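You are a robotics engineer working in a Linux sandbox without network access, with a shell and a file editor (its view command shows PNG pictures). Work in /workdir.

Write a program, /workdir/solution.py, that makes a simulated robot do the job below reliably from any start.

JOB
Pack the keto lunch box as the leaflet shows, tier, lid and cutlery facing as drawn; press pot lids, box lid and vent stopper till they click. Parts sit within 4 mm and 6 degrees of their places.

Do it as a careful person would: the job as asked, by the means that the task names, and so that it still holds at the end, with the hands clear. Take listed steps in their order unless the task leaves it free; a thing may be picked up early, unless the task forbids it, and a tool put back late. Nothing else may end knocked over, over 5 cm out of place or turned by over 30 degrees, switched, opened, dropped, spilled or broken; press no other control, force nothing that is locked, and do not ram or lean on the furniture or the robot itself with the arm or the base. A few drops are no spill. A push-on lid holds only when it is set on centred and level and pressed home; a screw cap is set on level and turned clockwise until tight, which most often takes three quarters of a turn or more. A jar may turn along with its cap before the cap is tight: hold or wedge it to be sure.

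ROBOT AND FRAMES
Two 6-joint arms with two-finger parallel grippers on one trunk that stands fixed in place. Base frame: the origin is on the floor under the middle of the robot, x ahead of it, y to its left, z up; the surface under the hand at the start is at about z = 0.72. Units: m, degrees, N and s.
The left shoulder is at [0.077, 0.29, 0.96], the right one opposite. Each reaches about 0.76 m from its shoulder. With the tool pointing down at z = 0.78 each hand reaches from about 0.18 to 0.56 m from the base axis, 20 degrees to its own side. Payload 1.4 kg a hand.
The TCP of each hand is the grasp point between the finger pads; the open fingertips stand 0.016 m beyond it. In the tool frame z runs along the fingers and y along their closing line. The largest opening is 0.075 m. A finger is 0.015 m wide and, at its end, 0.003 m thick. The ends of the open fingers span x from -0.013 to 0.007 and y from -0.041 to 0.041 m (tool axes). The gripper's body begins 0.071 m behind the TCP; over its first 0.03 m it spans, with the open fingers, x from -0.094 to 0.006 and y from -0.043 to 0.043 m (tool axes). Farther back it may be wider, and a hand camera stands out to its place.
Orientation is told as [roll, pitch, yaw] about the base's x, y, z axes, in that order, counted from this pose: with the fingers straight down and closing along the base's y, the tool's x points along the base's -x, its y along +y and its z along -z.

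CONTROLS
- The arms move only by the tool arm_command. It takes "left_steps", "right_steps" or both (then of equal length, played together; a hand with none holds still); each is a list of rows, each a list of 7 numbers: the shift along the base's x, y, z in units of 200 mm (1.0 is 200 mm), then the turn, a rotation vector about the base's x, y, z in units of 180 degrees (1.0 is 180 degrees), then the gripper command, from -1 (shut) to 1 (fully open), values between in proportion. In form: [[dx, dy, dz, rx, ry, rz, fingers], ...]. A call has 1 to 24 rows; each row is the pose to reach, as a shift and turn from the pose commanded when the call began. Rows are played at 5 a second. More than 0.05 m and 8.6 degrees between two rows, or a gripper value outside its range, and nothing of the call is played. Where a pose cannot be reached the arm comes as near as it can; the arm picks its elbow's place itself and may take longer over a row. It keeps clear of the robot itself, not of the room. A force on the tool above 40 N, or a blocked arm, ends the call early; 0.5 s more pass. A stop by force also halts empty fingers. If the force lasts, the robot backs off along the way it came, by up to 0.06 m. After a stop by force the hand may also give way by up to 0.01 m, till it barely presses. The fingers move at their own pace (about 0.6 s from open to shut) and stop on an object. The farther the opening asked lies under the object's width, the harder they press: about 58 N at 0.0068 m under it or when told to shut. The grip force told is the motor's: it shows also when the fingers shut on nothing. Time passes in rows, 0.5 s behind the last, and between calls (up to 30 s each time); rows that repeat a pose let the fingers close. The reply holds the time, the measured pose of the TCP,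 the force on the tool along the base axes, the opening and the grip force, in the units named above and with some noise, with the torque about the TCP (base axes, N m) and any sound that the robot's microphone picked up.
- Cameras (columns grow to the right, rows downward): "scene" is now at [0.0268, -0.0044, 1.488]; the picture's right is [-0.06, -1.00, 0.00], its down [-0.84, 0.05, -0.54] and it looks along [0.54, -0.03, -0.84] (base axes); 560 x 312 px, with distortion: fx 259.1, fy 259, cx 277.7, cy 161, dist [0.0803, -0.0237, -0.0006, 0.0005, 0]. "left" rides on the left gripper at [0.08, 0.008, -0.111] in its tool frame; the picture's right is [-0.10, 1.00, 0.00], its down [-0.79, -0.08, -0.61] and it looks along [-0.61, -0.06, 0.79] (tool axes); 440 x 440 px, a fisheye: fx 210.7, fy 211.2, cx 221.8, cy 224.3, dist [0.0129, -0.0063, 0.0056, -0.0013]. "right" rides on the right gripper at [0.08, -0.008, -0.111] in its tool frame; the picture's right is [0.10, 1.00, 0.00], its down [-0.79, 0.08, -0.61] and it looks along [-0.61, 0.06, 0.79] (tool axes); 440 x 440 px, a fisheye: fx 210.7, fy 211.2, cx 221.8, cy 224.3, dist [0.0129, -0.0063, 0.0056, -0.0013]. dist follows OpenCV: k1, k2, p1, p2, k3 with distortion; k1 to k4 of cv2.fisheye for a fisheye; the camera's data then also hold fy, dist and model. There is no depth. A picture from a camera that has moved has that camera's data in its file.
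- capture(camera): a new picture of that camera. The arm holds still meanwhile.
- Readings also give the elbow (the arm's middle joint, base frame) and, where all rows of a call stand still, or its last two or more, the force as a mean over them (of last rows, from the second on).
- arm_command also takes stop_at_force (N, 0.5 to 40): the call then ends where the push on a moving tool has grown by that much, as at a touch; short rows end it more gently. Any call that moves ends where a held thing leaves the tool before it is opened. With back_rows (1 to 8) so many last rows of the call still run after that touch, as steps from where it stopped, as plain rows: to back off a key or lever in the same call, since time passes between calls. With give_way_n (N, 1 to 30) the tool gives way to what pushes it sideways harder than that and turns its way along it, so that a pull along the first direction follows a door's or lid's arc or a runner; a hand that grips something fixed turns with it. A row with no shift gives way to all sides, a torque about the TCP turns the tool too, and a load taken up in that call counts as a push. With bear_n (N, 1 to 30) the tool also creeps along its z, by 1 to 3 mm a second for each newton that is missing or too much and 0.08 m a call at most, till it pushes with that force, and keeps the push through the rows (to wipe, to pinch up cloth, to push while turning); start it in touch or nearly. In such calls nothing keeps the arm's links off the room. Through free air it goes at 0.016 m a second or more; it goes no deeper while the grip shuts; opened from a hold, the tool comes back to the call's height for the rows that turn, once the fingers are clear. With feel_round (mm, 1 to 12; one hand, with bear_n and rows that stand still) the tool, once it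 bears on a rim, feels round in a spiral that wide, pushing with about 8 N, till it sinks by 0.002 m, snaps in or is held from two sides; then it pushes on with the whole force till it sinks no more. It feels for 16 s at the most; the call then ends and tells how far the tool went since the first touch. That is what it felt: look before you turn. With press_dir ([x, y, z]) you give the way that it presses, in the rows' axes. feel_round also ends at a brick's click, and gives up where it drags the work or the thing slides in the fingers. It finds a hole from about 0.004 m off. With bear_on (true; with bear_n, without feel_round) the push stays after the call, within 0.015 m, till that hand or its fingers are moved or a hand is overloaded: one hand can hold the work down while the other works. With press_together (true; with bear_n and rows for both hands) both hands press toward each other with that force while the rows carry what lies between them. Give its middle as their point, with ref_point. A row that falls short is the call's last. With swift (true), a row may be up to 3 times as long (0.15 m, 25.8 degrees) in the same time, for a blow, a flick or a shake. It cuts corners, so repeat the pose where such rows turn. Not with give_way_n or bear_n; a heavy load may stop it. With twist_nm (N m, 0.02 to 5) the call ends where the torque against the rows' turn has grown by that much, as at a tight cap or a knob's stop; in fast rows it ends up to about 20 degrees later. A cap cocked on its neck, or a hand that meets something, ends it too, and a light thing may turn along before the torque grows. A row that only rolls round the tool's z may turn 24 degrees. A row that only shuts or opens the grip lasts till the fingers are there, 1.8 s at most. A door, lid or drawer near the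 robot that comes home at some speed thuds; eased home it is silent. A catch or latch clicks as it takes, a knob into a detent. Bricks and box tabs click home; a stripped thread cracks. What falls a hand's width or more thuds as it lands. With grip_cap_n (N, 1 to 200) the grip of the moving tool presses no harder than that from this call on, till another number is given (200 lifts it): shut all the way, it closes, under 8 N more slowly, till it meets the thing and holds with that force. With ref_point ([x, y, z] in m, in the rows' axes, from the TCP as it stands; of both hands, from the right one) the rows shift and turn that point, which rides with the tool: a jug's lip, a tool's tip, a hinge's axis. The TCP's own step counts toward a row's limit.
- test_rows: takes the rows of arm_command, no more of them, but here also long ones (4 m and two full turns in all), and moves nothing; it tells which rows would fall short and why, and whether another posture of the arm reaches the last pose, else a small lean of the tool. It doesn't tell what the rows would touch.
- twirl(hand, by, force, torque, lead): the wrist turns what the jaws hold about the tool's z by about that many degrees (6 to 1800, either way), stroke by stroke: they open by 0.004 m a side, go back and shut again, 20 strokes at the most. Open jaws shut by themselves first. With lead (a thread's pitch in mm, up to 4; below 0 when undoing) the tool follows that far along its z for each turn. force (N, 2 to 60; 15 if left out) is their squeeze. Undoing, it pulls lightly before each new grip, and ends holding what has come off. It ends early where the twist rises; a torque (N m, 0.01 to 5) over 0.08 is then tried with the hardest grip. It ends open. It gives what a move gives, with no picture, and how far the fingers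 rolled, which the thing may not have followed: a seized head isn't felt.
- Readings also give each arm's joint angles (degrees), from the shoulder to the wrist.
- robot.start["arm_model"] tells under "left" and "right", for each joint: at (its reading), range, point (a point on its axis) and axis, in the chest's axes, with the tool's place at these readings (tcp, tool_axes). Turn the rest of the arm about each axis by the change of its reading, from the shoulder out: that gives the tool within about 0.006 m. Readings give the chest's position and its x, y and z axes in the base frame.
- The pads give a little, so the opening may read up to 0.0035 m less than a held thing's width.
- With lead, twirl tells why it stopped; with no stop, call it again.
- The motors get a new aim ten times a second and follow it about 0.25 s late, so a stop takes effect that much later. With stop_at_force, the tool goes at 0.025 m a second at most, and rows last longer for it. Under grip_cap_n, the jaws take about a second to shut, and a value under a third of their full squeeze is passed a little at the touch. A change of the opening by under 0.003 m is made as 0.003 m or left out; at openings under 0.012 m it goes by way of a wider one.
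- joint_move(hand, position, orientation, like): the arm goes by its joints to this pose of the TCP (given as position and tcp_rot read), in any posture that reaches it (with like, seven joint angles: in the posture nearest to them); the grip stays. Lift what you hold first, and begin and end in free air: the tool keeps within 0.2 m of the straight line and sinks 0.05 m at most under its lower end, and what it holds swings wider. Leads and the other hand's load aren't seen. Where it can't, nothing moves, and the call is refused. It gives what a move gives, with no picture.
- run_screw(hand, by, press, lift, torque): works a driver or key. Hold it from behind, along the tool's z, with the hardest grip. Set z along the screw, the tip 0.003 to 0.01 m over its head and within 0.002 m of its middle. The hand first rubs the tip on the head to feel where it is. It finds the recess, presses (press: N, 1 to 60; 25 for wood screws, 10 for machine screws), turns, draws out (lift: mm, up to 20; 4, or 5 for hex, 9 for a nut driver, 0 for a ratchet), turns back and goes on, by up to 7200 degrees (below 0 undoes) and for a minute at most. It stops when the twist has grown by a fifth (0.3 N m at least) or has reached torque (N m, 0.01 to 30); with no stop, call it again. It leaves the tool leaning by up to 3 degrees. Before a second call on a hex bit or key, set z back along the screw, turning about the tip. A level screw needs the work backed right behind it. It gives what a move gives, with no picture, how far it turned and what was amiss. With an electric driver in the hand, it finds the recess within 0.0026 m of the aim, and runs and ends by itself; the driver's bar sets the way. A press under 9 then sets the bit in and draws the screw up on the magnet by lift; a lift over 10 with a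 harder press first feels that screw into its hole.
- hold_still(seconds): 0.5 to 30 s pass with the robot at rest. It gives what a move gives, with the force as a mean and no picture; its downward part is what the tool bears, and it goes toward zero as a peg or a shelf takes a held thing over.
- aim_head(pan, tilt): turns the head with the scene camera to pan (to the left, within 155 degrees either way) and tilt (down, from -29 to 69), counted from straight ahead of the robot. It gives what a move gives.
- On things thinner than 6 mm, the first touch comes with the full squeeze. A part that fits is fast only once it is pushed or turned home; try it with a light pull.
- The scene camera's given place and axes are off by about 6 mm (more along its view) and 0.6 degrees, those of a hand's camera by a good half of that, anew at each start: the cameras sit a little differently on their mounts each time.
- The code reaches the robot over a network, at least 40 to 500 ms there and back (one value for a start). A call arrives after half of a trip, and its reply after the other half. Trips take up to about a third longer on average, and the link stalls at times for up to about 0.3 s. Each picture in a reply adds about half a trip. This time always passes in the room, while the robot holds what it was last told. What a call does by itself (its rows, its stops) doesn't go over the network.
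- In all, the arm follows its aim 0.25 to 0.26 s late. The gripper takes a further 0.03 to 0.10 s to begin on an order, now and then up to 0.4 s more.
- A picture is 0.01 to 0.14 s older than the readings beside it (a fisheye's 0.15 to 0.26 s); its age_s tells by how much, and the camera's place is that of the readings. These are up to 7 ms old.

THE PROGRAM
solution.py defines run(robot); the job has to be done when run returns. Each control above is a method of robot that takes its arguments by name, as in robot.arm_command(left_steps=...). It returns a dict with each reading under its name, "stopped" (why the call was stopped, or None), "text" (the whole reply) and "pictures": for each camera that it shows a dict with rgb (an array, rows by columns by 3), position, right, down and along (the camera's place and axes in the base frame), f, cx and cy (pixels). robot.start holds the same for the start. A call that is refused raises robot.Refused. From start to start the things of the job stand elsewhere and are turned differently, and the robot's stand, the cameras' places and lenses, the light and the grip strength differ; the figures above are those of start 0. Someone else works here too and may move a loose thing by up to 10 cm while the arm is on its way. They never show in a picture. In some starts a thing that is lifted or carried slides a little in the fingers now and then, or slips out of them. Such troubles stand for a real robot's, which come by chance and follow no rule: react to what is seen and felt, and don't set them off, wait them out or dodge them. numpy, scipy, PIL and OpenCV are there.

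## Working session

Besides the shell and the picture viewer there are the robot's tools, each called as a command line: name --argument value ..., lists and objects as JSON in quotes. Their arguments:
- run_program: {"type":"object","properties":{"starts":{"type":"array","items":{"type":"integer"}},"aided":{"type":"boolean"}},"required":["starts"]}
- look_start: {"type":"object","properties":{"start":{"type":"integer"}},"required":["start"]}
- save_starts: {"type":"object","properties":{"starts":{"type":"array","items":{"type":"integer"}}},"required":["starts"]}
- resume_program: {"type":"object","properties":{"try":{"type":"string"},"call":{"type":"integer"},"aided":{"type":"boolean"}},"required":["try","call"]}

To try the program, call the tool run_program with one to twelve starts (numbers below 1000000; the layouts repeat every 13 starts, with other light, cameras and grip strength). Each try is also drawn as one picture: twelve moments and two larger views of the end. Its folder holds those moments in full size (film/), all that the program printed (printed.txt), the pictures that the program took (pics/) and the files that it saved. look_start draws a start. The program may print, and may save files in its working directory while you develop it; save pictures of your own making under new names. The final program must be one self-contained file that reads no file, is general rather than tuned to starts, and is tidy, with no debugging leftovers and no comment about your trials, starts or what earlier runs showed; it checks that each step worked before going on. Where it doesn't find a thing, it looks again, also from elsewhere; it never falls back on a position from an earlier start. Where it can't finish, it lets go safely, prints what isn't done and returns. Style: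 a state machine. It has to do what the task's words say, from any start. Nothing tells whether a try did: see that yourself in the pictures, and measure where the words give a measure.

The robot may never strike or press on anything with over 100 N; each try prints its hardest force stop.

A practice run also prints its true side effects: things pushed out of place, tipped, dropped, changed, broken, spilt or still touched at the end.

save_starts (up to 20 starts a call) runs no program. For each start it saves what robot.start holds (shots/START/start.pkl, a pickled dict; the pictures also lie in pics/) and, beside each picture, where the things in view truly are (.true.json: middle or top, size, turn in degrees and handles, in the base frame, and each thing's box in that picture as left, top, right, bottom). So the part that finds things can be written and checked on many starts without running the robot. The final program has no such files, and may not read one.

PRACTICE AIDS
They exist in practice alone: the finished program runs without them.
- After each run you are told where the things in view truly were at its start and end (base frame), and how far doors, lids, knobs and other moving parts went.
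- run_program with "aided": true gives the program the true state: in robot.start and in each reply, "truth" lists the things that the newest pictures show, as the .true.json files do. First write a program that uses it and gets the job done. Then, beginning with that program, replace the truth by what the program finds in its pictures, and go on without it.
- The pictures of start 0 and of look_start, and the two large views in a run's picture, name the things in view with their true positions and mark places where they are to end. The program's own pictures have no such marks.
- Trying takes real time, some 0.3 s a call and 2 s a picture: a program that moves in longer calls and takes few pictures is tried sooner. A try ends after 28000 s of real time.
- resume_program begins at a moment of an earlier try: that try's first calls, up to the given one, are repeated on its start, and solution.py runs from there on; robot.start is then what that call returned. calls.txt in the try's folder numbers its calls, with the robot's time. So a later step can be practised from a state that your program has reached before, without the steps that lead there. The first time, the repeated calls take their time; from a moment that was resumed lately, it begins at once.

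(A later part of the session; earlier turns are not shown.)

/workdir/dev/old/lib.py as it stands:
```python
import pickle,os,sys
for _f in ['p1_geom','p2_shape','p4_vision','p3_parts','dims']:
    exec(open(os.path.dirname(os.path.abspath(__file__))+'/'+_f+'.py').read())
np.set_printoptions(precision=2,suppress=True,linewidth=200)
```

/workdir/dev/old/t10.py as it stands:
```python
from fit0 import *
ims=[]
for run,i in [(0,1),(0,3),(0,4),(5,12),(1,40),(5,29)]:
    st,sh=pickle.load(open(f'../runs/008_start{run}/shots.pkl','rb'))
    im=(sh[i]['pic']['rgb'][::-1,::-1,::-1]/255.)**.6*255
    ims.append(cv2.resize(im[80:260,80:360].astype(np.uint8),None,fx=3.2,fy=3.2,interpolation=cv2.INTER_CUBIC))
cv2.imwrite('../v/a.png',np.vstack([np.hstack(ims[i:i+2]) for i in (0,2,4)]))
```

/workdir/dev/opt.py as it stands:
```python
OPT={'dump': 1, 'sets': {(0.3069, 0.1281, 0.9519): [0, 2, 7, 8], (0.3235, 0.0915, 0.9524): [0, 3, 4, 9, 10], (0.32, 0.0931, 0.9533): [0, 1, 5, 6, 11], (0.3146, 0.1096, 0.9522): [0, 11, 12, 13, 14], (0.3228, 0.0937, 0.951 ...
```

```bash
cd /workdir && cat src/80_job.py dev/hook.py dev/mk.py dev/build.sh dev/ov.py
```

```text
# ---------------------------------------------------------------- the job

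class Job:
    """The state machine. Each state is a method that returns the next state."""
    STATION = np.array([0.31, -0.37])  # where the right arm packs the box with ease
    RELAY = np.array([0.29, 0.04])  # where both arms reach
    PARKS = dict(left=pose([0.25, 0.47, 0.98], tool(0)), right=pose([0.25, -0.5, 0.98], tool(0)))
    VIEWS = [("left", pose([0.5, 0.38, 0.93], tool(10, 12))), ("left", pose([0.48, 0.15, 0.92], tool(-35, 12))),
             ("right", pose([0.51, -0.47, 0.92], tool(-20, 15))), ("right", pose([0.5, -0.28, 0.9], tool(25, 12))),
             ("right", pose([0.47, -0.08, 0.92], tool(20, 15)))]

    def __init__(self, robot):
        self.steps = leaflet()
        self.bench = Bench(robot, [step.name for step in self.steps])
        self.arm = self.bench.arms["right"]
        self.done, self.held = 0, False
        self.step = self.thing = self.base = self.place = self.grasp = self.origin = None
        self.relaying = False

    # ---- poses

    @property
    def goal(self):
        return self.base.pose @ self.place if self.base else self.place

    @property
    def root(self):
        """The box, on which the base rides."""
        return self.steps[0].thing

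    @property
    def entry(self):
        return 0.015 if self.relaying else self.step.entry

    @property
    def gripping(self):
        """Whether the fingers rest on something as wide as the thing."""
        return self.arm.width > 1.2 * MM and abs(self.arm.width - GRIPS[self.thing.name].width) < 7 * MM

    def settled(self, T):
        """The pose after a thing that was let go has come to rest level."""
        return pose([*apply(T, self.thing.shape.middle[2] / 2 * Z)[:2], self.place[2, 3]], yaw=yaw_of(T))

    def setting(self, goal, height=0.0):
        """The pose in which the thing is brought down on a goal, that high above it."""
        edge = self.thing.shape.low[0] * X
        tip = 0 if self.relaying else self.step.tip
        lower = np.sign(dot(goal[:3, 0], self.base.pose[:3, 0])) if tip else 1
        return shifted(goal @ pose(lower * edge, rot(-lower * tip * DEG * Y)) @ pose(-lower * edge), height * Z)

    def carrying(self, T):
        """The tool's pose that brings the held thing to this pose."""
        return T @ inv(self.thing.local)

    def raised(self, T):
        """The pose straight above at which hand and load pass over everything."""
        points = np.vstack(hand_points(self.arm.opening))
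        margin = 0.025
        if self.held:
            points = np.vstack([points, apply(self.thing.local, self.thing.shape.corners)])
            margin += 0.04 * (self.thing.name == "box")
        lowest = apply(T, points)[:, 2].min()
        return shifted(T, max(0, self.bench.top(self.thing if self.held else None) + margin - lowest) * Z)

    def travel(self, T):
        self.arm.move(self.raised(self.arm.pose), self.raised(T), T)

    def use(self, side):
        if self.arm.side != side:
            self.travel(self.PARKS[self.arm.side])
            self.arm = self.bench.arms[side]

    # ---- choosing a grasp

    def merit(self, arm, T, hand, own):
        """How well the arm reaches a pose of the tool, with room round the hand; None where it doesn't."""
        fingers, body = hand
        points = apply(T, np.vstack(hand))
        room = min(self.bench.room(points, [self.thing]), apply(T, body)[:, 2].min() - TABLE - 0.012,
                   self.thing.shape.gap(apply(inv(own) @ T, body)))
        if room < -0.5 * MM:
            return None
        joints = arm.posture(shifted(T, 0.06 * Z)) is not None and arm.posture(T)
        if joints is None or joints is False:
            return None
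        spare = np.minimum(joints - arm.limits[:, 0], arm.limits[:, 1] - joints).min() / DEG
        return 8 * np.tanh(room / (6 * MM)) + min(spare, 14) / 4 - abs(joints[5]) - 2 * abs(joints[4] - np.pi / 2)

    def best_turn(self, arm, T, grasp, opening, setting=lambda T: T):
        """The merit of the best among the turns that leave a thing at this pose looking the same, and that turn."""
        hand, options = hand_points(opening), []
        for turn in range(0, 360, self.thing.shape.period or 12):
            own = setting(T @ pose(yaw=turn))
            merit = self.merit(arm, own @ grasp, hand, own)
            if merit is not None:
                options.append((merit, turn))
        return max(options, default=None)

    def choose_grasp(self, arm):
        """Settles on the grasp that suits best both where the thing is and where it goes."""
        hold, options = GRIPS[self.thing.name], []
        for x, y, heading in hold.spots:
            for lean in range(0, 49, 4):
                grasp = pose([x * MM, y * MM, hold.height], tool(heading, lean)) @ pose(-PINCH)
                pick = self.best_turn(arm, self.thing.pose, grasp, hold.width + 0.016)
                put = pick and self.best_turn(arm, self.goal, grasp, hold.width + 0.006, self.setting)
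                if put:
                    cost = lean / 6 + np.hypot(x, y) / 8
                    options.append((pick[0] + put[0] - cost, pose(yaw=pick[1]) @ grasp, put[1] - pick[1]))
        if options:
            _, self.grasp, turn = max(options, key=lambda option: option[0])
            self.place = self.place @ pose(yaw=turn)
        return bool(options)

    # ---- states

    def survey(self):
        """Finds the things with the head's camera, and gauges both arms on them."""
        bench = self.bench
        for side, arm in bench.arms.items():
            arm.move(self.PARKS[side])
        bench.capture()
        bench.find()
        for side, view in self.VIEWS:
            self.use(side)
            self.travel(view)
            bench.look(self.arm)
            bench.find()
        return self.next_step

    def next_step(self):
        if self.done == len(self.steps):
            return self.finish
        self.step = step = self.steps[self.done]
        if step.thing is None:
            taken = [other.thing for other in self.steps]
            free = [thing for thing in self.bench.things if thing.name == step.name and thing not in taken]
            step.thing = min(free, key=lambda thing: (not thing.known, norm(thing.position[:2] - self.STATION)))
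        self.thing = step.thing
        step.tries += 1
        if step.tries > 6:
            return self.finish
        return self.plan if self.thing.known else self.seek

    def seek(self):
        """Looks for the step's thing from all sides."""
        bench = self.bench
        self.travel(self.PARKS[self.arm.side])
        bench.look(None)
        for side, view in self.VIEWS[::-1]:
            bench.find(height=5)
            if self.thing.known:
                break
            self.use(side)
            self.travel(view)
            bench.look(self.arm)
        return self.next_step

    def plan(self):
        """Picks the arm and the grasp. What the right arm can't reach, the left lays down for it."""
        step, bench = self.step, self.bench
        self.relaying = False
        if step.base is None:
            self.base, self.place = None, bench.free_spot(self.thing, self.STATION)
        else:
            self.base, self.place = self.steps[step.base].thing, step.place
        if self.choose_grasp(bench.arms["right"]):
            self.use("right")
            return self.approach
        self.relaying, self.base, self.place = True, None, bench.free_spot(self.thing, self.RELAY)
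        if self.choose_grasp(bench.arms["left"]):
            self.use("left")
            return self.approach
        self.thing.known = False
        return self.next_step

    def approach(self):
        """Hovers over the thing and makes sure of its pose."""
        arm, thing, bench = self.arm, self.thing, self.bench
        arm.opening = 0.075
        self.travel(self.raised(thing.pose @ self.grasp))
        before = thing.pose
        bench.look(arm, thing)
        if thing.seen:
            bench.face(thing)
        else:
            thing.known = False
            x, y = thing.position[:2]
            bench.find((x - 0.13, x + 0.13, y - 0.13, y + 0.13), 3)
        moved = untwist(inv(before) @ thing.pose)
        if not thing.known or norm(moved[:3]) > 0.012 or abs(moved[5]) > 10 * DEG:
            return self.next_step
        return self.pick

    def pick(self):
        arm, thing, bench, hold = self.arm, self.thing, self.bench, GRIPS[self.thing.name]
        arm.opening = min(0.075, hold.width + 0.018)
        arm.ease(shifted(thing.pose @ self.grasp, (thing.shape.high[2] - hold.height + 0.012) * Z), 4 * MM, 2)
        bench.look(arm, thing)
        if not thing.seen:
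            return self.next_step
        arm.ease(thing.pose @ self.grasp, 1.7 * MM)
        self.origin = thing.pose
        arm.set_fingers(0, grip_cap_n=hold.force)
        thing.loosen(spread(1, 0.2, 0.2, 1.5 * (thing.shape.period > 0)))
        bench.look(arm, thing)
        if not (self.gripping and thing.seen):
            return self.withdraw
        thing.hang(arm)
        self.held = True
        arm.glide(shifted(arm.pose, 0.025 * Z), 10, 0.6)
        return self.carry

    def carry(self):
        arm, thing, bench = self.arm, self.thing, self.bench
        arm.move(self.raised(arm.pose))
        bench.look(arm, thing)
        if not (self.gripping and thing.seen):
            return self.lost
        hover = self.raised(self.carrying(self.setting(self.goal)))
        if thing.shape.reach > 0.1 and self.base:
            hover = hover @ pose(np.copysign(0.06, thing.local[1, 3]) * Y)
        self.travel(hover)
        self.watch()
        return self.align if self.gripping and thing.seen else self.lost

    def watch(self):
        self.bench.look(self.arm, *([self.root] if self.base else []), self.thing)

    def align(self):
        """Brings the thing just above its place."""
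        arm, thing = self.arm, self.thing
        within = 1.1 * MM if self.base else 5 * MM
        arm.ease(self.raised(self.carrying(self.setting(self.goal, self.entry))), 3 * MM, 2)
        for _ in range(4):
            arm.ease(self.carrying(self.setting(self.goal, self.entry)), within)
            self.watch()
            if not (self.gripping and thing.seen):
                return self.lost
            if norm(arm.miss(self.carrying(self.setting(self.goal, self.entry)))[:2]) < 1.2 * within:
                break
        return self.lower

    def lower(self):
        arm = self.arm
        for height in np.linspace(self.entry, -3 * MM, int(self.entry / 0.025) + 2)[1:]:
            arm.glide(self.carrying(self.setting(self.goal, height)), 12, 0.8)
        self.watch()
        return self.press if self.step.click and not self.relaying else self.release

    def press(self):
        for force in (10, 20, 30):
            clicked = self.arm.press(force)
            self.watch()
            if clicked:
                break
        return self.release

    def release(self):
        arm, thing = self.arm, self.thing
        arm.relax()
        thing.hang(self.base)
        self.held = False
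        self.withdraw()
        return self.check

    def withdraw(self):
        arm = self.arm
        arm.set_fingers(max(arm.width + 0.008, 0.016))
        arm.glide(shifted(arm.pose, 0.03 * Z), 12, 0.6)
        arm.move(self.raised(arm.pose))
        return self.next_step

    def check(self):
        thing = self.thing
        thing.put(thing.parent, self.settled(thing.local), spread(1.5, 1, 0.7, 1.5 * (thing.shape.period > 0)))
        self.watch()
        if self.relaying:
            return self.next_step
        self.done, thing.packed = self.done + 1, True
        return self.next_step

    def lost(self):
        return self.finish

    def recover(self):
        return self.finish

    def finish(self):
        self.travel(self.PARKS[self.arm.side])
        if self.done < len(self.steps):
            print("not done:", ", ".join(step.name for step in self.steps[self.done:]))

    def advance(self, state):
        try:
            return state()
        except (Stopped, self.bench.robot.Refused):
            return None if state == self.finish else self.recover


def run(robot):
    job = Job(robot)
    state = job.survey
    while state:
        state = job.advance(state)
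import os, pickle, time, traceback, builtins
np.set_printoptions(precision=1,suppress=True,linewidth=200)
NAMES={'upper tier':'tier','dip pot':'pot','hard boiled egg':'egg','waxed cheese round':'cheese','lunch fork':'fork','lunch spoon':'spoon','egg cradle':'cradle'}
LOG=None if globals().get('OFFLINE') else open('log.txt','w')
def log(*a): builtins.print(*a,file=LOG,flush=True)
def show(d): return f'{d[:3]*1e3}{d[3:]/DEG}'
class Spy:
    def __init__(s,r): s.r=r; s.start=r.start; s.Refused=r.Refused; s.n=0; s.truth=r.start.get('truth'); s.t=0; s.data=[]; s.tape=[]
    def __getattr__(s,name):
        def call(**k):
            rep=getattr(s.r,name)(**k); s.n+=1; s.truth=rep.get('truth') or s.truth; s.t=rep.get('t',s.t)
            if OPT.get('tape'): s.tape.append((name,k,rep))
            if name=='arm_command':
                extra=[l for l in rep['text'].split('\n') if l.strip() and not l.startswith(('t:','left_','right_','chest ','head pan','left joints','right joints','truth'))]
                o={a:b for a,b in k.items() if 'steps' not in a}; h='left' if 'left_steps' in k else 'right'
                if extra or o: log(f'    #{s.n}',o,extra,'w',rep[h+'_gripper_width'],'g',rep[h+'_finger_force'],'F',rep[h+'_force'])
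            return rep
        return call
FITS=[]
_fit=Belief.fit
def fit_(self,picture,*a,**k):
    f=_fit(self,picture,*a,**k)
    if f:
        key=tuple(id(t) for t in a[1]); FITS[:]=[x for x in FITS if x[0]!=key]; FITS.append((key,f))
    return f
Belief.fit=fit_
_look=Bench.look
def look_(self,arm,*sus,**k):
    del FITS[:]; before=[t.local for t in sus]; cam0=arm.pose if arm else np.eye(4)
    _look(self,arm,*sus,**k); spy=self.robot; J=spy.job
    im=cv2.resize((self.picture.rgb*1.25)[...,::-1].clip(0,255).astype(np.uint8),None,fx=1.5,fy=1.5,interpolation=cv2.INTER_CUBIC)
    for p,f in FITS:
        for q,w in zip(f.rim.pixel,f.share): cv2.circle(im,tuple(int(v) for v in ((q+.5)*1.5-.5)*16),10,(0,255,0) if w>.5 else (0,0,255),-1,cv2.LINE_AA,4)
    cv2.putText(im,f'{spy.n} {spy.state}',(5,18),0,.6,(255,255,255)); cv2.imwrite(f'o{spy.n:04d}.jpg',im[:500])
    msg=f'  look #{spy.n} cam{(arm.position-cam0[:3,3])*1e3 if arm else ""}'
    for t,b in zip(sus,before):
        msg+=f' | {t.name} {t.shown} {t.match:.2f} d{show(untwist(inv(b)@t.local))}'
    if J.thing is not None and J.thing.known and spy.truth:
        c=apply(J.thing.pose,Z*J.thing.shape.high[2]/2); tr=[t for t in spy.truth if NAMES.get(t['name'],t['name'])==J.thing.name]
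        if tr:
            t=min(tr,key=lambda t:norm(c-t['centre'])); msg+=f" | err{(c-t['centre'])*1e3} tilt {tilt_of(J.thing.pose):.1f}/{t['tilt']}"
    if J.thing is not None and J.place is not None and spy.state not in('approach','pick','seek','survey'): msg+=' | off'+show(untwist(inv(J.goal)@J.thing.pose))
    log(msg)
Bench.look=look_
_ease=Arm.glide
def glide_(self,goal,*a,**k):
    _ease(self,goal,*a,**k); log(f'    glide #{self.robot.n} miss',show(self.miss(goal)),'bias',show(self.bias),'F',self.reply[self.side+'_force'])
Arm.glide=glide_
def report(J,spy):
    for t in J.bench.things:
        c=apply(t.pose,Z*t.shape.high[2]/2); tr=[u for u in (spy.start.get('truth') or []) if NAMES.get(u['name'],u['name'])==t.name]
        log('   ',t.name,t.known,c*1e3,f'{yaw_of(t.pose):.1f}',(c-min(tr,key=lambda u:norm(c-u['centre']))['centre'])*1e3 if tr else '')
import io,zlib,base64,sys,types
class Pk(pickle.Pickler):
    def persistent_id(s,o):
        if isinstance(o,Spy): return ('spy',)
        if isinstance(o,Shape): return ('shape',next((n for n,v in SHAPES.items() if v is o),int(np.sign(o.middle[1]))))
        if isinstance(o,Picture): return ('pic',{**o.__dict__,'rgb':cv2.imencode('.png',(o.rgb*o.light).round().astype(np.uint8))[1].tobytes()})
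def dumps(o): f=io.BytesIO(); Pk(f).dump(o); return zlib.compress(f.getvalue(),1)
def loads(b,spy=None):
    class Un(pickle.Unpickler):
        def find_class(s,m,n): return globals()[n] if m==Job.__module__ or m=='<run_path>' else super().find_class(m,n)
        def persistent_load(s,p):
            if p[0]=='spy': return spy
            if p[0]=='shape': return SHAPES[p[1]] if p[1] in SHAPES else finger_shape(p[1])
            o=Picture.__new__(Picture); o.__dict__.update(p[1]); o.rgb=cv2.imdecode(np.frombuffer(o.rgb,np.uint8),1).astype(np.float32)/np.float32(o.light); return o
    return Un(io.BytesIO(zlib.decompress(b))).load()
_pi=Picture.__init__
def pi_(s,d,light=1.0): _pi(s,d,light); s.light=light
Picture.__init__=pi_
_cap=Bench.capture
def cap_(self,arm=None):
    _cap(self,arm)
    if OPT.get('dump'): open(f'l{self.robot.n:04d}.pkl','wb').write(dumps((self.robot.job,self.robot.state,self.robot.truth)))
Bench.capture=cap_
def run(robot):
    m=types.ModuleType(Job.__module__); m.__dict__.update(globals()); sys.modules[Job.__module__]=m
    spy=Spy(robot); t0=time.time()
    if 'resume' in OPT:
        J,name=loads(base64.b64decode(OPT['resume']),spy); spy.job=J; spy.n=OPT['call']; state=getattr(J,OPT.get('state',name))
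        for a,b in zip(J.steps,leaflet()): a.place,a.entry,a.tip=b.place,b.entry,b.tip
        J.only=OPT.get('only',getattr(J,'only',None))
    else:
        J=spy.job=Job(spy); state=J.survey
        J.only=OPT.get('sets',{}).get(tuple(robot.start['left_position']))
    try:
        while state:
            spy.state=state.__name__
            if spy.state=='next_step':
                while J.only and J.done<len(J.steps) and J.done not in J.only: J.done+=1
            if spy.state in('next_step','align','press','lower'):
                open(f's{spy.n:04d}.pkl','wb').write(dumps((J,spy.state)))
                if J.done>=OPT.get('stop',99): break
            log(f'{spy.state} {J.done} {J.thing.name if J.thing else ""} #{spy.n} t={spy.t:.0f} real={time.time()-t0:.0f}')
            state=J.advance(state)
            if spy.state=='survey': report(J,spy)
            if spy.state=='check' and spy.truth:
                for t in spy.truth:
                    if NAMES.get(t['name'],t['name'])==J.thing.name and norm(np.array(t['centre'])-J.thing.position)<.08: log('  truth',t['centre'],t['foot_top_z'],t['yaw'],t['tilt'])
            if spy.state=='plan' and J.grasp is not None:
                T=J.thing.pose@J.grasp; U=J.goal@J.grasp
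                log('  grasp',J.arm.side,'lean %.0f'%(180-tilt_of(T)),'yaw %.0f -> %.0f'%(wrap(yaw_of(T)+180),wrap(yaw_of(U)+180)),T[:3,3]*1e3,U[:3,3]*1e3)
    except Exception as e:
        log(traceback.format_exc()); builtins.print('CRASH',repr(e))
    builtins.print('done',J.done,'real %.0f'%(time.time()-t0))
# mk.py [key=value ...]  sets={start:[steps]}  resume=run:call
import sys,pickle,base64,glob,os
O={}
for a in sys.argv[1:]:
    k,v=a.split('=',1)
    if k=='sets': O[k]={tuple(pickle.load(open(f'/workdir/shots/{s}/start.pkl','rb'))['left_position']):l for s,l in eval(v).items()}
    elif k=='resume':
        r,c=v.split(':'); O[k]=base64.b64encode(open(glob.glob(f'/workdir/runs/{r}*')[0]+f'/s{int(c):04d}.pkl','rb').read()).decode(); O['call']=int(c)
    else: O[k]=eval(v)
open('/workdir/dev/opt.py','w').write('OPT='+repr(O)+'\n'); os.system('/workdir/dev/build.sh hook.py opt.py')
#!/bin/bash
# build.sh [extra dev files]
cd /workdir
for f in src/[0-9]*.py; do cat $f; echo; echo; done > /tmp/sol.py
for f in "$@"; do cat dev/$f; echo; done >> /tmp/sol.py
python3 - <<'P'
s=open('/tmp/sol.py').read().rstrip()+'\n'
compile(s,'s','exec'); open('/workdir/solution.py','w').write(s)
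P
import sys,glob,cv2,numpy as np
d=glob.glob(f'/workdir/runs/{sys.argv[1]}*')[0]; a=sys.argv[2:]; fs=sorted(glob.glob(d+'/o*.jpg')); num=lambda f:int(f[-8:-4])
sel=[f for f in fs if int(a[0].split('-')[0])<=num(f)<=int(a[0].split('-')[1])] if '-' in a[0] else [f for f in fs if str(num(f)) in a]
ims=[cv2.imread(f) for f in sel]; ims=[cv2.resize(i,(660,500)) if i.shape[1]!=660 else i for i in ims]
n=3 if len(ims)>4 or len(ims)==3 else 2
if len(ims)>6: n=4; ims=[cv2.resize(i,(495,375),interpolation=cv2.INTER_AREA) for i in ims]
ims+=[ims[0]*0]*(-len(ims)%n); cv2.imwrite('/workdir/v/a.png',np.vstack([np.hstack(ims[i:i+n]) for i in range(0,len(ims),n)]))
```

```bash
cd /workdir && cat dev/lib.py; ls runs; ls start0 start0/pics; ls shots | head -30
```

```text
import pickle,os,sys,glob,time,json
for _f in sorted(glob.glob('/workdir/src/[0-8]*.py')): exec(compile(open(_f).read(),_f,'exec'))
np.set_printoptions(precision=2,suppress=True,linewidth=200)
def draw(pic,rim,s=2):
    im=cv2.resize(pic.rgb[...,::-1].clip(0,255).astype(np.uint8),None,fx=s,fy=s,interpolation=cv2.INTER_CUBIC)
    for p,w in zip(rim.pixel,getattr(rim,'share',np.ones(len(rim.pixel)))): cv2.circle(im,tuple(int(v) for v in ((p+.5)*s-.5)*16),12,(0,255,0) if w>.5 else (0,0,255),-1,cv2.LINE_AA,4)
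    return im
def montage(ims,n,name='a'):
    ims=list(ims)+[ims[0]*0]*(-len(ims)%n); cv2.imwrite(f'/workdir/v/{name}.png',np.vstack([np.hstack(ims[i:i+n]) for i in range(0,len(ims),n)]))
NAMES={'upper tier':'tier','dip pot':'pot','hard boiled egg':'egg','waxed cheese round':'cheese','lunch fork':'fork','lunch spoon':'spoon','egg cradle':'cradle'}
def truth_list(things):
    return [(NAMES.get(t['name'],t['name']),pose([*t['centre'][:2],t['foot_top_z'][0]],yaw=t['yaw'])) for t in things]
def true_world(i):
    O=[]
    for f in sorted(glob.glob(f'/workdir/shots/{i%13}/pics/*.true.json')):
        for n,T in truth_list(json.load(open(f))['things']):
            if not any(n==m and norm(T[:3,3]-U[:3,3])<.01 for m,U in O): O.append((n,T))
    d=dict(O); R=d['cradle']@pose([-.474,.28,0]); Tt=d['tier']
    return O+[('box',pose([.6053,-.0498,.72],yaw=-90)),('lid',Tt@pose([0,.1886,0])),('pot lid',R@pose([.6365,-.394,0])),('pot lid',R@pose([.6365,-.47,0])),('stopper',pose([.4645,-.1403,.728])),
      ('right tray',R@pose([.5543,-.4,-.008])),('middle tray',pose([.435,-.0506,.72])),('left tray',Tt@pose([0,.094,-.008]))]
def load_pics(d):
    out=[]
    for f in sorted(glob.glob(f'/workdir/runs/{d}/pics/*.png'),key=lambda f:(int(os.path.basename(f).split('_')[0]),f)):
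        if not os.path.exists(f[:-3]+'json'): continue
        j=json.load(open(f[:-3]+'json')); j['rgb']=cv2.imread(f)[...,::-1]; b=os.path.basename(f)[:-4].split('_'); j['call']=int(b[0]); j['cam']=b[1]; out.append(j)
    return out
def start_of(i):
    class Rb: start=pickle.load(open(f'/workdir/shots/{i}/start.pkl','rb'))
    return Rb
def replay(run,i,extra=None):
    """EKF over a recorded tour; gives views with per-picture refitted poses of the things in the camera's frame"""
    B=Belief(); arms={h:Arm(B,start_of(i),h) for h in('left','right')}; things=[]
    for a in arms.values(): a.limits[2,0]=0.05
    for n,T in true_world(i):
        if 'tray' in n: continue
        t=Thing(B,n,SHAPES[n]); s=spread(3,.3,.1,1) if n in('box','lid','pot lid','stopper') else spread(.4,.3,.1,.3)
        if n=='divider': s=np.array([.001,.002,.0003,.06,.002,.01])
        t.put(None,T,s); things.append(t)
    views=[]; pics=load_pics(run); light={}
    for p in pics:
        if p['cam']=='scene': continue
        light.setdefault(p['cam'],Picture(p).table_light())
    for p in pics:
        if p['cam']=='scene': continue
        a=arms[p['cam']]; pic=Picture(p,light[p['cam']]); T=pic.camera@inv(a.mount)
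        e=a.errors.copy(); a.errors=e*0; q=a.posture(T); a.errors=e
        if q is None: q=a.inverse(T,a.joints)[0]
        a.wanted=q; a.arrive(T,q)
        before=a.camera.pose
        B.observe(pic,a.camera,things+a.fingers)
        views.append(dict(p=p,pic=pic,cam=p['cam'],call=p['call'],C=a.camera.pose,tool=a.pose,rim=B.rim,jump=untwist(inv(before)@a.camera.pose),
                          seen={k:(t.shown,round(t.match,2)) for k,t in enumerate(things) if t.shown>=10},rel=[inv(a.camera.pose)@t.pose for t in things]))
    return B,arms,things,views
def ortho(v,k,area,z,s=6,axes=(0,1,2)):
    T=v['rel'][k]; x=np.arange(area[0],area[1],1/s); y=np.arange(area[3],area[2],-1/s)
    P=np.zeros((len(y),len(x),3)); P[...,axes[0]]=x; P[...,axes[1]]=y[:,None]; P[...,axes[2]]=z
    Q=apply(T,P*MM); px=v['pic'].project(Q); im=v['pic'].sample(px); ok=v['pic'].shows(px)&(Q[...,2]>0)
    return im*ok[...,None]
def grid(im,area,s=6,step=10,gain=1.0):
    im=np.ascontiguousarray((im*gain)[...,::-1].clip(0,255).astype(np.uint8)); o=im.copy()
    for x in range(int(np.ceil(area[0]/step))*step,int(area[1])+1,step):
        u=int((x-area[0])*s); cv2.line(o,(u,0),(u,im.shape[0]),(255,255,255),1); cv2.putText(im,str(x),(u+2,10),0,.35,(0,255,255))
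    for y in range(int(np.ceil(area[2]/step))*step,int(area[3])+1,step):
        u=int((area[3]-y)*s); cv2.line(o,(0,u),(im.shape[1],u),(255,255,255),1); cv2.putText(im,str(y),(2,u-2),0,.35,(0,255,255))
    return cv2.addWeighted(im,.85,o,.15,0)
def load_views():
    V=pickle.load(open('/workdir/dev/views.pkl','rb'))
    for v in V: v['pic']=Picture(v['p'],v['light'])
    return V
def best_views(V,name,point,n,normal=Z,minmatch=.6,hide=True):
    R=[]
    for v in V:
        for k,nm in enumerate(v['names']):
            if nm!=name or v['match'][k]<minmatch: continue
            Q=apply(v['rel'][k],np.array(point)*MM); eye=inv(v['rel'][k])[:3,3]
            if not v['pic'].shows(v['pic'].project(Q)) or Q[2]<0: continue
            if hide and any(SHAPES[m].hides(inv(T)[:3,3],apply(inv(T),Q[None]),-.001)[0] for m,T in zip(v['names'],v['rel'])): continue
            R.append((dot(unit(eye-np.array(point)*MM),normal)/norm(Q)**2,v,k))
    R.sort(key=lambda r:-r[0]); return [(v,k) for _,v,k in R[:n]]
class Tape:
    class Refused(Exception): pass
    def __init__(s,run): s.start,s.tape=pickle.load(open(f'/workdir/runs/{run}/tape.pkl','rb')); s.n=0
    def __getattr__(s,name):
        def call(**k):
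            while s.tape[s.n][0]!=name:
                if name=='arm_command': return s.last
                s.n+=1
            s.n+=1; r=s.tape[s.n-1][2]
            if name=='arm_command': s.last=r
            return r
        return call
OFFLINE=True; OPT={}
_h=open('/workdir/dev/hook.py').read(); exec(_h[_h.index('import io,zlib'):_h.index('_cap=Bench')])
class Spy: pass
def look_at(run,call): return loads(open(glob.glob(f'/workdir/runs/{run}*')[0]+f'/l{call:04d}.pkl','rb').read())
002_start0
003_start0
004_start0
005_start0
006_start0
007_start0
008_start0
008_start1
008_start5
009_start2
009_start3
010_start2
011_start0
011_start2
012_start1
012_start10
012_start11
012_start12
012_start3
012_start4
012_start6
012_start7
012_start8
012_start9
013_start1
014_start0
014_start2
014_start3
014_start4
014_start5
015_start3
015_start5
015_start7
016_start3
016_start5
016_start7
start0:
pics

start0/pics:
000_left.json
000_left.png
000_right.json
000_right.png
000_scene.json
000_scene.png
0
1
10
11
12
2
3
4
5
6
7
8
9
```

View /workdir/start0/pics/000_scene.png

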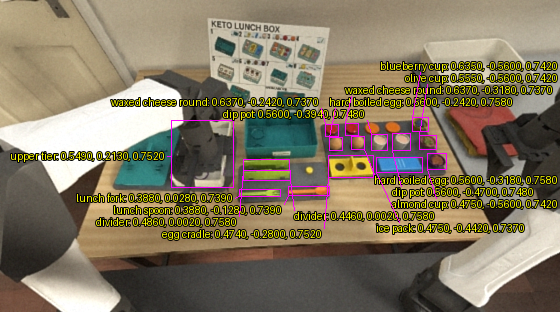

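```bash
cd /workdir && ls runs/014_start0 | head -80; grep -v glide runs/014_start0/log.txt | head -120
```

```text
calls.txt
film
film.png
l0003.pkl
l0006.pkl
l0008.pkl
l0011.pkl
l0013.pkl
l0015.pkl
l0017.pkl
l0019.pkl
l0022.pkl
l0025.pkl
l0028.pkl
l0032.pkl
l0034.pkl
l0039.pkl
l0042.pkl
l0044.pkl
l0048.pkl
l0051.pkl
l0053.pkl
l0058.pkl
l0060.pkl
l0062.pkl
l0067.pkl
l0069.pkl
l0071.pkl
l0077.pkl
l0080.pkl
l0082.pkl
log.txt
o0006.jpg
o0008.jpg
o0011.jpg
o0013.jpg
o0015.jpg
o0017.jpg
o0019.jpg
o0022.jpg
o0025.jpg
o0028.jpg
o0032.jpg
o0034.jpg
o0039.jpg
o0042.jpg
o0044.jpg
o0048.jpg
o0051.jpg
o0053.jpg
o0058.jpg
o0060.jpg
o0062.jpg
o0067.jpg
o0069.jpg
o0071.jpg
o0077.jpg
o0080.jpg
o0082.jpg
pics
printed.txt
s0015.pkl
s0028.pkl
s0032.pkl
s0039.pkl
s0053.pkl
s0060.pkl
s0067.pkl
s0082.pkl
solution.py
survey 0  #0 t=0 real=0
  look #6 cam[ 2.5  5.2 -0.6]
  look #8 cam[-1.6  1.6 -0.8]
  look #11 cam[ 1.9 -6.3  1.6]
  look #13 cam[-3.1  3.7 -1.7]
  look #15 cam[0.6 0.4 0.5]
    box True [607.7 -47.5 755.3] -90.2 
    tier True [551.4 215.9 751.4] -4.9 [ 2.4  2.9 -0.6]
    lid True [567.6 403.4 741.7] -5.1 
    divider True [448.    5.5 757.3] 89.8 [ 2.   3.5 -0.7]
    divider True [492.    6.3 756.5] 88.8 [ 6.   4.3 -1.5]
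    cradle True [ 475.8 -278.6  751.3] -0.1 [ 1.8  1.4 -0.7]
    ice pack True [ 476.4 -444.   736.5] 0.1 [ 1.4 -2.  -0.5]
    spoon True [ 389.6 -125.5  738.4] -90.1 [ 1.6  2.5 -0.6]
    fork True [390.   29.7 738.4] -90.0 [ 2.   1.7 -0.6]
    egg True [ 562.7 -316.9  757.2] 0.0 [ 2.7  1.1 -0.8]
    egg True [ 562.7 -240.3  757.1] -0.0 [ 2.7  1.7 -0.9]
    almond cup True [ 477.2 -562.4  741.4] 0.0 [ 2.2 -2.4 -0.6]
    olive cup True [ 559.  -563.7  741.4] -0.0 [ 4.  -3.7 -0.6]
    blueberry cup True [ 639.  -563.6  741.3] -0.0 [ 4.  -3.6 -0.7]
    pot True [ 562.9 -394.3  747.8] -0.0 [ 2.9 -0.3 -0.2]
    pot True [ 562.7 -471.4  747.8] -0.0 [ 2.7 -1.4 -0.2]
    pot lid True [ 645.3 -473.7  732.8] 0.0 
    pot lid True [ 645.1 -395.5  732.8] 0.0 
    cheese True [ 641.  -317.6  735.4] 0.0 [ 4.   0.4 -1.6]
    cheese True [ 640.8 -240.8  735.5] 0.0 [ 3.8  1.2 -1.5]
    stopper True [ 466.9 -137.8  735.9] 0.0 
next_step 0  #15 t=57 real=126
plan 0 box #15 t=57 real=126
  grasp right lean 28 yaw -0 -> 0 [ 604.4 -168.8  763.9] [ 307.1 -491.3  763.8]
approach 0 box #15 t=57 real=128
  look #17 cam[-0.6  4.4 -1.3] | box 166 0.70 d[-0.1  0.1 -0. ][0.  0.  0.1]
pick 0 box #17 t=62 real=134
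  look #19 cam[ 0.7 -0.1 -0.7] | box 147 0.54 d[ 0.2 -0.1  0. ][ 0. -0.  0.]
    #21 {'grip_cap_n': 200} [] w 0.0027 g 58.2 F [2.4, 0.7, 0.0]
  look #22 cam[ 0.1  0.2 -1. ] | box 87 0.56 d[ 0.7 -0.7  0. ][ 0.1 -0.1  0.2]
carry 0 box #23 t=80 real=161
  look #25 cam[ 1.1 -0.1  0.4] | box 89 0.71 d[-0. -0. -0.][-0. -0.  0.] | off[-302.5  248.3   75.5][-11.   -4.7   0.2]
  look #28 cam[-0.9 -0.1 -2.1] | box 89 0.71 d[-0.  -0.3  0.1][-0.   0.1  0.1] | off[  6.2  -1.5 125.9][-2.  -1.3 -0.3]
align 0 box #28 t=89 real=181
  look #32 cam[ 0.4 -0.4  0.2] | box 89 0.55 d[ 0. -0.  0.][-0. -0. -0.] | off[-0.2  0.6 16.4][ 0.1 -0.4  0. ]
lower 0 box #32 t=106 real=207
  look #34 cam[0.3 1.1 0.1] | box 89 0.51 d[ 0. -0. -0.][-0. -0. -0.] | off[0.7 1.9 1.2][ 0.6 -0.2 -0. ]
release 0 box #34 t=112 real=216
check 0 box #38 t=121 real=224
  look #39 cam[ 0.1 -0.3  0.3] | box 159 0.69 d[-1.4  0.9  0.3][-0.1  0.2 -0.2] | off[-1.   1.3  0.3][-0.1  0.2 -0.1]
next_step 2 box #39 t=121 real=226
plan 2 ice pack #39 t=121 real=226
  grasp right lean 0 yaw -90 -> -0 [ 476.6 -446.3  748. ] [ 313.2 -449.1  742.5]
approach 2 ice pack #39 t=121 real=226
  look #42 cam[ 1.7 -0.   0. ] | ice pack 91 0.91 d[-0.3  0.7  0. ][ 0.  -0.  -0.1] | err[ 1.4 -1.6 -0.4] tilt 0.1/0
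pick 2 ice pack #42 t=129 real=234
  look #44 cam[ 0.8  1.5 -0.1] | ice pack 74 0.45 d[ 24.1 -19.5  -0.4][ 0.3 -0.2 -1.2] | err[ 0.5 -3.1 -0.9] tilt 0.5/0
    #47 {'grip_cap_n': 200} [] w 0.0498 g 57.9 F [-1.2, 0.2, -0.2]
  look #48 cam[ 0.7 -0.1 -1.1] | ice pack 61 0.80 d[1.1 1.6 0.7][ 0.   0.1 -1.2] | err[ 1.6 -1.6 -0.2] tilt 0.5/0
carry 2 ice pack #49 t=154 real=270
  look #51 cam[ 0.3  0.2 -0.1] | ice pack 60 0.84 d[-0.   0.1  0.1][0. 0. 0.] | err[0.5 0.  1. ] tilt 1.8/2 | off[ -11.5 -185.3   80.7][  1.6   0.8 -92.7]
  look #53 cam[ 0.6  0.8 -0.4] | box 115 0.72 d[0.1 0.2 0.1][-0.  -0.1 -0.2] | ice pack 62 0.88 d[0.  0.  0.1][-0. -0.  0.] | err[ 3.2  0.9 -0.8] tilt 9.5/9 | off[ 2.7 -1.  94.6][ 0.3  9.7 -0.4]
align 2 ice pack #53 t=161 real=284
  look #58 cam[-0.2  1.2 -0.5] | box 71 0.62 d[0. 0. 0.][-0.  -0.4 -0.1] | ice pack 61 0.59 d[0. 0. 0.][-0.  0. -0.] | err[ 2.2 -0.3 -0.9] tilt 10.7/10 | off[ 2.  -0.4 13.9][ 0.1 10.6  0.2]
  look #60 cam[ 0.1  0.1 -0.2] | box 68 0.61 d[-0.  0.  0.][ 0.  -0.1 -0. ] | ice pack 61 0.52 d[ 0. -0. -0.][-0.  0. -0.] | err[ 2.  -0.3 -1.5] tilt 11.1/11 | off[ 0.9 -0.2 14.1][ 0.  10.8  0.4]
lower 2 ice pack #60 t=189 real=333
  look #62 cam[ 0.1 -0.3 -0.2] | box 96 0.72 d[-0.   0.   0.1][-0.2 -0.1 -0. ] | ice pack 62 0.55 d[ 0. -0. -0.][-0.  0. -0.] | err[ 2.6  0.3 -1.8] tilt 10.4/10 | off[ 1.6 -1.9 11.6][-0.7 10.1  0.3]
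release 2 ice pack #62 t=195 real=346
check 2 ice pack #66 t=204 real=354
  look #67 cam[ 0.6  1.  -0.4] | box 150 0.80 d[0.  0.1 0.1][ 0.   0.1 -0. ] | ice pack 91 0.73 d[-0.7  0.2  0.6][-0.7 -0.3  0. ] | err[ 1.1  0.2 -3.7] tilt 0.4/6 | off[ 2.1 -0.3  0.6][-0.7 -0.3  0.3]
  truth [0.311, -0.447, 0.736] [0.724, 0.747] 91.0 6
next_step 7 ice pack #67 t=204 real=356
plan 7 cheese #67 t=204 real=356
  grasp right lean 32 yaw 12 -> -18 [ 636.2 -319.2  746.5] [ 344.1 -447.8  759.6]
approach 7 cheese #67 t=204 real=360
  look #69 cam[ 0.8 -1.9 -0.1] | cheese 52 0.82 d[-0.  0.  0.][ 0.  0. -0.] | err[ 2.7 -0.4 -1.5] tilt 0.0/0
pick 7 cheese #69 t=213 real=369
  look #71 cam[ 0.8  1.6 -0.3] | cheese 38 0.78 d[-0.1 -0.   0. ][ 0. -0. -0.] | err[ 2.6 -0.4 -1.5] tilt 0.0/0
    #75 {'grip_cap_n': 5} [] w 0.044 g 0.0 F [0.8, 0.5, -0.7]
  look #77 cam[ 0.3  0.6 -0.9] | cheese 22 0.51 d[0.2 0.3 0.1][-0.  0. -0.] | err[ 2.8 -1.1 -2.5] tilt 0.0/0
carry 7 cheese #78 t=243 real=403
  look #80 cam[ 0.3  0.2 -0.2] | cheese 36 0.68 d[-0.1 -0.   0. ][-0. -0. -0.] | err[ 2.  -0.9 -1.5] tilt 2.3/2 | off[178.  257.3  63.2][-0.   2.  30.2]
  look #82 cam[ 0.1  0.8 -0.1] | box 70 0.81 d[0.  0.  0.1][ 0.  0. -0.] | cheese 44 0.54 d[ 19.7   4.1 -14.3][-7.1 18.7  0. ] | err[ 22.8  -6.3 -17.3] tilt 20.8/1 | off[21.8  7.  59.7][-7.2 19.2  0.3]
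align 7 cheese #82 t=250 real=415
    #83 {} ["right hand out of reach, approached as far as the arm can: row 10 (row 10: the arm would meet the robot's body; short by 0.006 m and 3.0 degrees)"] w 0.0431 g 7.1 F [0.0, 2.4, 0.5]
recover 7 cheese #83 t=253 real=419
finish 7 cheese #83 t=253 real=419
```

```bash
cd /workdir && for s in 2 3 4 5; do echo == $s; grep -v "^    [a-z ]* True\|^  look #[0-9]* cam\[[^|]*$" runs/014_start$s/log.txt | sed -n 1,24p | cut -c1-190; done; cat dev/t10.py
```

```text
== 2
survey 0  #0 t=0 real=0
next_step 0  #15 t=64 real=145
plan 0 box #15 t=64 real=145
  grasp right lean 28 yaw 0 -> 0 [ 609.3 -161.   763.9] [ 307.1 -491.3  763.8]
approach 0 box #15 t=64 real=147
  look #17 cam[-1.   3.  -2.1] | box 172 0.69 d[0.3 0.  0.1][-0. -0. -0.]
pick 0 box #17 t=68 real=152
    glide #18 miss [1.5 1.5 1.7][ 0.2 -0.5  0.2] bias [0. 0. 0.][0. 0. 0.] F [5.6, 2.0, -1.3]
  look #19 cam[-0.1  1.3 -1.1] | box 157 0.65 d[0.2 0.  0. ][-0. -0. -0.]
    glide #20 miss [ 0.8 -1.1  1.6][ 0.  -0.  -0.1] bias [0.8 0.7 0.9][ 0.1 -0.2  0.1] F [3.0, 1.0, -1.3]
    #21 {'grip_cap_n': 200} [] w 0.0027 g 56.5 F [5.7, 1.5, 0.1]
  look #22 cam[ 0.6 -1.  -0.7] | box 94 0.67 d[ 0.5 -0.5  0. ][-0.  -0.1  0.1]
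    glide #23 miss [ 7.8  2.7 16.3][ 1.1 -2.  -0.1] bias [1.2 0.2 1.7][ 0.1 -0.3  0. ] F [3.4, 0.6, -4.3]
carry 0 box #23 t=88 real=178
  look #26 cam[ 1.3 -2.6 -0.2] | box 96 0.73 d[-0. -0. -0.][-0.  0.  0.] | off[-308.9  253.4   84.3][-10.8  -4.7   0.4]
  look #29 cam[-0.9  0.9 -2.6] | box 102 0.74 d[-0.  -0.3  0.1][0.  0.1 0.1] | off[  5.   -2.3 126.7][-1.9 -1.4 -0.2]
align 0 box #29 t=97 real=198
    glide #30 miss [3.7 2.4 3.7][ 1.  -1.3 -0.2] bias [1.2 0.2 1.7][ 0.1 -0.3  0. ] F [-1.2, 2.0, -2.7]
    glide #31 miss [0.1 0.1 0.3][ 0.3 -0.1 -0.2] bias [4.5 2.4 5. ][ 1.  -1.4 -0.1] F [-0.2, 0.2, -2.4]
    glide #32 miss [-0.2  1.4 -3.2][ 0.4  0.4 -0. ] bias [4.6 2.5 5.2][ 1.1 -1.5 -0.2] F [-2.3, 2.6, -0.9]
  look #33 cam[ 0.6  0.2 -0.1] | box 102 0.66 d[-0. -0.  0.][-0.  0.  0.] | off[ 1.5  0.9 17.3][ 0.3 -0.4  0.1]
lower 0 box #33 t=114 real=221
    glide #34 miss [-2.1  0.3 -8. ][0.1 0.1 0.4] bias [4.5 3.2 3.6][ 1.3 -1.3 -0.2] F [-0.2, -1.6, 6.2]
  look #35 cam[ 0.3 -0.1  0.2] | box 107 0.64 d[-0. -0. -0.][-0.  0.  0.] | off[0.6 3.6 5.1][ 0.2 -0.1 -0.5]
== 3
survey 0  #0 t=0 real=0
next_step 0  #15 t=65 real=150
plan 0 box #15 t=65 real=150
  grasp right lean 28 yaw 0 -> 0 [ 618.2 -177.3  764. ] [ 297.1 -561.3  763.8]
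approach 0 box #15 t=65 real=151
  look #17 cam[-0.   3.3 -2.5] | box 171 0.72 d[0.3 0.1 0. ][-0. -0.  0.]
pick 0 box #17 t=70 real=158
    glide #18 miss [-1.7 -0.4 -0.6][ 0.   0.1 -0.2] bias [0. 0. 0.][0. 0. 0.] F [9.8, 2.1, -0.8]
  look #19 cam[ 0.5  0.2 -1.3] | box 156 0.55 d[ 0.2 -0.  -0. ][-0. -0.  0.]
    glide #20 miss [ 0.5 -0.3 -1.5][-0.1  0.1 -0. ] bias [-0.8 -0.2 -0.3][ 0.   0.1 -0.1] F [-0.5, -0.5, -0.2]
    #21 {'grip_cap_n': 200} [] w 0.0027 g 54.0 F [0.3, -0.4, 0.4]
  look #22 cam[ 0.4  0.5 -1. ] | box 95 0.56 d[ 0.1 -0.4  0. ][-0.  -0.1  0.1]
    glide #23 miss [ 7.3  3.9 17.4][ 0.8 -1.7  0.4] bias [-0.6 -0.4 -1. ][-0.1  0.1 -0.1] F [1.5, 0.9, -3.2]
carry 0 box #23 t=90 real=184
  look #25 cam[0.8 1.6 0.1] | box 102 0.53 d[-0.  0. -0.][0. 0. 0.] | off[-369.2  295.   100.7][-6.6 -3.6 -0.3]
  look #28 cam[-0.2  1.8 -2.6] | box 102 0.55 d[-0.  -0.3  0.1][-0.   0.1  0.1] | off[  6.3  -3.9 123.8][-2.  -1.2 -0. ]
align 0 box #28 t=100 real=203
    glide #29 miss [4.5 4.6 6. ][ 1.2 -1.3 -0.1] bias [-0.6 -0.4 -1. ][-0.1  0.1 -0.1] F [-0.1, 0.2, -2.7]
    glide #30 miss [ 0.1 -0.1  1.5][ 0.  -0.2  0. ] bias [3.5 3.7 4.4][ 1.  -1.1 -0.2] F [-1.2, 3.7, -4.4]
    glide #31 miss [ 0.4  1.4 -2.1][0.4 0.2 0.2] bias [3.5 3.7 5.1][ 1.1 -1.2 -0.2] F [-0.4, 2.2, -1.7]
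  look #33 cam[ 1.2  1.3 -0.2] | box 102 0.59 d[ 0. -0. -0.][-0. -0. -0.] | off[ 0.4  0.8 15.9][ 0.1 -0.5  0. ]
lower 0 box #33 t=117 real=227
    glide #34 miss [ 0.7  0.7 -7.4][0.1 0.  0.6] bias [3.7 4.4 4.1][ 1.2 -1.1 -0.2] F [-1.5, 3.4, 4.5]
  look #36 cam[1.7 1.3 0.3] | box 102 0.57 d[-0.  0. -0.][ 0.  0. -0.] | off[-0.5  1.6  4.6][ 0.  -0.  -0.3]
== 4
survey 0  #0 t=0 real=0
next_step 0  #15 t=64 real=134
plan 0 box #15 t=64 real=134
  grasp right lean 0 yaw -90 -> -90 [525.8 -52.8 764.2] [ 233.6 -372.   764. ]
approach 0 box #15 t=64 real=136
  look #18 cam[ 1.5  1.1 -1.4] | box 144 0.66 d[-0.4  0.2 -0.1][0.  0.  0.3]
pick 0 box #18 t=73 real=145
    glide #19 miss [2.1 0.3 1.8][ 0.2 -0.2 -1.6] bias [0. 0. 0.][0. 0. 0.] F [1.7, 0.4, -0.9]
  look #20 cam[ 0.9 -0.7  0.6] | box 142 0.69 d[-0.1  0.4 -0.1][ 0.1 -0.1 -0. ]
    #21 {} ['right hand out of reach, approached as far as the arm can: row 7 (row 7: joint 6 at its end (1 is at the shoulder); short by 0.006 m and 1.0 degrees)'] w 0.0205 g 0.1 F [-10.4, 
recover 0 box #21 t=82 real=155
finish 0 box #21 t=82 real=155
== 5
survey 0  #0 t=0 real=0
next_step 0  #15 t=67 real=153
plan 0 box #15 t=67 real=153
  grasp right lean 24 yaw -0 -> 0 [ 606.4 -171.4  764.1] [ 257.8 -391.3  763.9]
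approach 0 box #15 t=67 real=154
  look #17 cam[-0.7  3.6 -1.6] | box 170 0.77 d[ 0.2 -0.1  0.1][ 0. -0.  0.]
pick 0 box #17 t=72 real=161
    glide #18 miss [0.5 2.8 2.3][ 0.1 -0.3  0.4] bias [0. 0. 0.][0. 0. 0.] F [-8.7, -2.2, -0.3]
  look #20 cam[-0.2  1.8 -0.3] | box 157 0.80 d[0.1 0.1 0. ][ 0. -0.  0.]
    glide #21 miss [ 1.4 -4.   0.1][ 0.1 -0.  -0.5] bias [0.4 2.5 2.1][ 0.1 -0.2  0.4] F [-7.8, -2.0, 1.1]
    glide #22 miss [0.8 3.1 2.8][-0.1 -0.3  0.5] bias [ 1.7 -1.1  2.2][ 0.1 -0.3 -0.1] F [-3.1, -0.4, -1.4]
    glide #23 miss [-2.5 -2.2 -3.9][-0.2  0.5 -0.4] bias [2.4 1.7 4.7][ 0.1 -0.5  0.3] F [-4.1, -0.7, 0.8]
    #24 {'grip_cap_n': 200} [] w 0.0028 g 53.8 F [5.7, 1.9, 1.5]
  look #25 cam[ 0.1  0.7 -0.6] | box 95 0.79 d[-1.2 -0.2  0. ][ 0.1 -0.1  0.3]
    glide #26 miss [ 7.1  6.7 14.7][ 1.5 -2.2  0.1] bias [ 0.1 -0.3  1.2][-0.1 -0.  -0. ] F [-7.0, -2.2, -2.9]
carry 0 box #26 t=105 real=199
  look #28 cam[ 1.7 -0.7  0.1] | box 100 0.87 d[-0.  -0.1  0.1][0.  0.  0.1] | off[-191.9  291.5   61.4][-11.7  -5.4  -2.1]
  look #31 cam[-0.6 -0.5 -0.4] | box 100 0.81 d[-0.  -0.1  0. ][-0.  0.  0.] | off[  6.7  -3.  129.3][-1.4 -2.  -0.1]
align 0 box #31 t=115 real=219
    glide #32 miss [4.8 5.3 3.2][ 1.5 -1.4  0.2] bias [ 0.1 -0.3  1.2][-0.1 -0.  -0. ] F [1.7, -0.4, -1.1]
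    glide #33 miss [ 0.7 -1.   1. ][ 0.1 -0.3 -0.3] bias [4.4 4.5 4.1][ 1.2 -1.3  0.1] F [0.7, -0.4, -4.5]
    #34 {} ["right hand out of reach, approached as far as the arm can: row 14 (row 14: the arm would meet the robot's body; short by 0.006 m and 3.0 degrees)"] w 0.0028 g 53.3 F [-1.6, 0.8,
recover 0 box #34 t=131 real=239
finish 0 box #34 t=131 real=239
from lib import *
P=pickle.load(open('probe.pkl','rb')); a=Arm(Belief(),start_of(3),'right'); print(a.pivots*1e3, np.degrees(a.limits).T)
bad=np.array(['short' in t for _,_,t in P]); Q=np.degrees([q for _,q,_ in P]); Ts=[T for T,_,_ in P]
best=[]
for cx in (.06,.08,.1):
  for cz in (-.09,-.11,-.13):
    C=np.array([apply(T,[cx,0,cz]) for T in Ts])
    for z in np.arange(.8,1.0,.02):
      for x in (.04,.06,.077,.1):
        d=norm(C-[x,-.29,z]); best.append(((d[~bad]<d[bad].max()).sum(),cx,cz,round(z,2),x,round(d[bad].max(),3)))
print(sorted(best)[:5])
for k in (0,.2,.3,.4,.5,.6):
    f=Q[:,2]-k*Q[:,3]; print(k,f[bad].min().round(1),(f[~bad]>f[bad].min()).sum(), np.sort(f[bad])[:5])
C=np.array([apply(T,[.08,0,-.111]) for T in Ts])*1e3; o=np.argsort(-Q[:,2])
print([(int(Q[i,2]),int(Q[i,3]),C[i].astype(int).tolist()) for i in o[:70] if not bad[i]][:16])
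print([(int(Q[i,2]),int(Q[i,3]),C[i].astype(int).tolist()) for i in o if bad[i]][-12:])
im=np.full((700,1500,3),255,np.uint8)
W=np.array([apply(T,[0,0,-.19]) for T in Ts])*1e3
for c,w,b in zip(C,W,bad):
    col=(0,0,255) if b else (0,160,0)
    cv2.circle(im,(int((c[0]-50)*2.5),int((1000-c[2])*2.8)),4,col,-1)
    if c[2]<872: cv2.circle(im,(750+int((c[0]-50)*2.5),int(-c[1]*1.15)),4,col,-1)
for x in range(50,350,50): cv2.putText(im,str(x),(int((x-50)*2.5),690),0,.5,0); cv2.putText(im,str(x),(750+int((x-50)*2.5),690),0,.5,0)
for z in range(800,1000,25): cv2.putText(im,str(z),(0,int((1000-z)*2.8)),0,.5,0)
for y in range(100,600,100): cv2.putText(im,str(-y),(750,int(y*1.15)),0,.5,0)
cv2.imwrite('/workdir/v/a.png',im)
```

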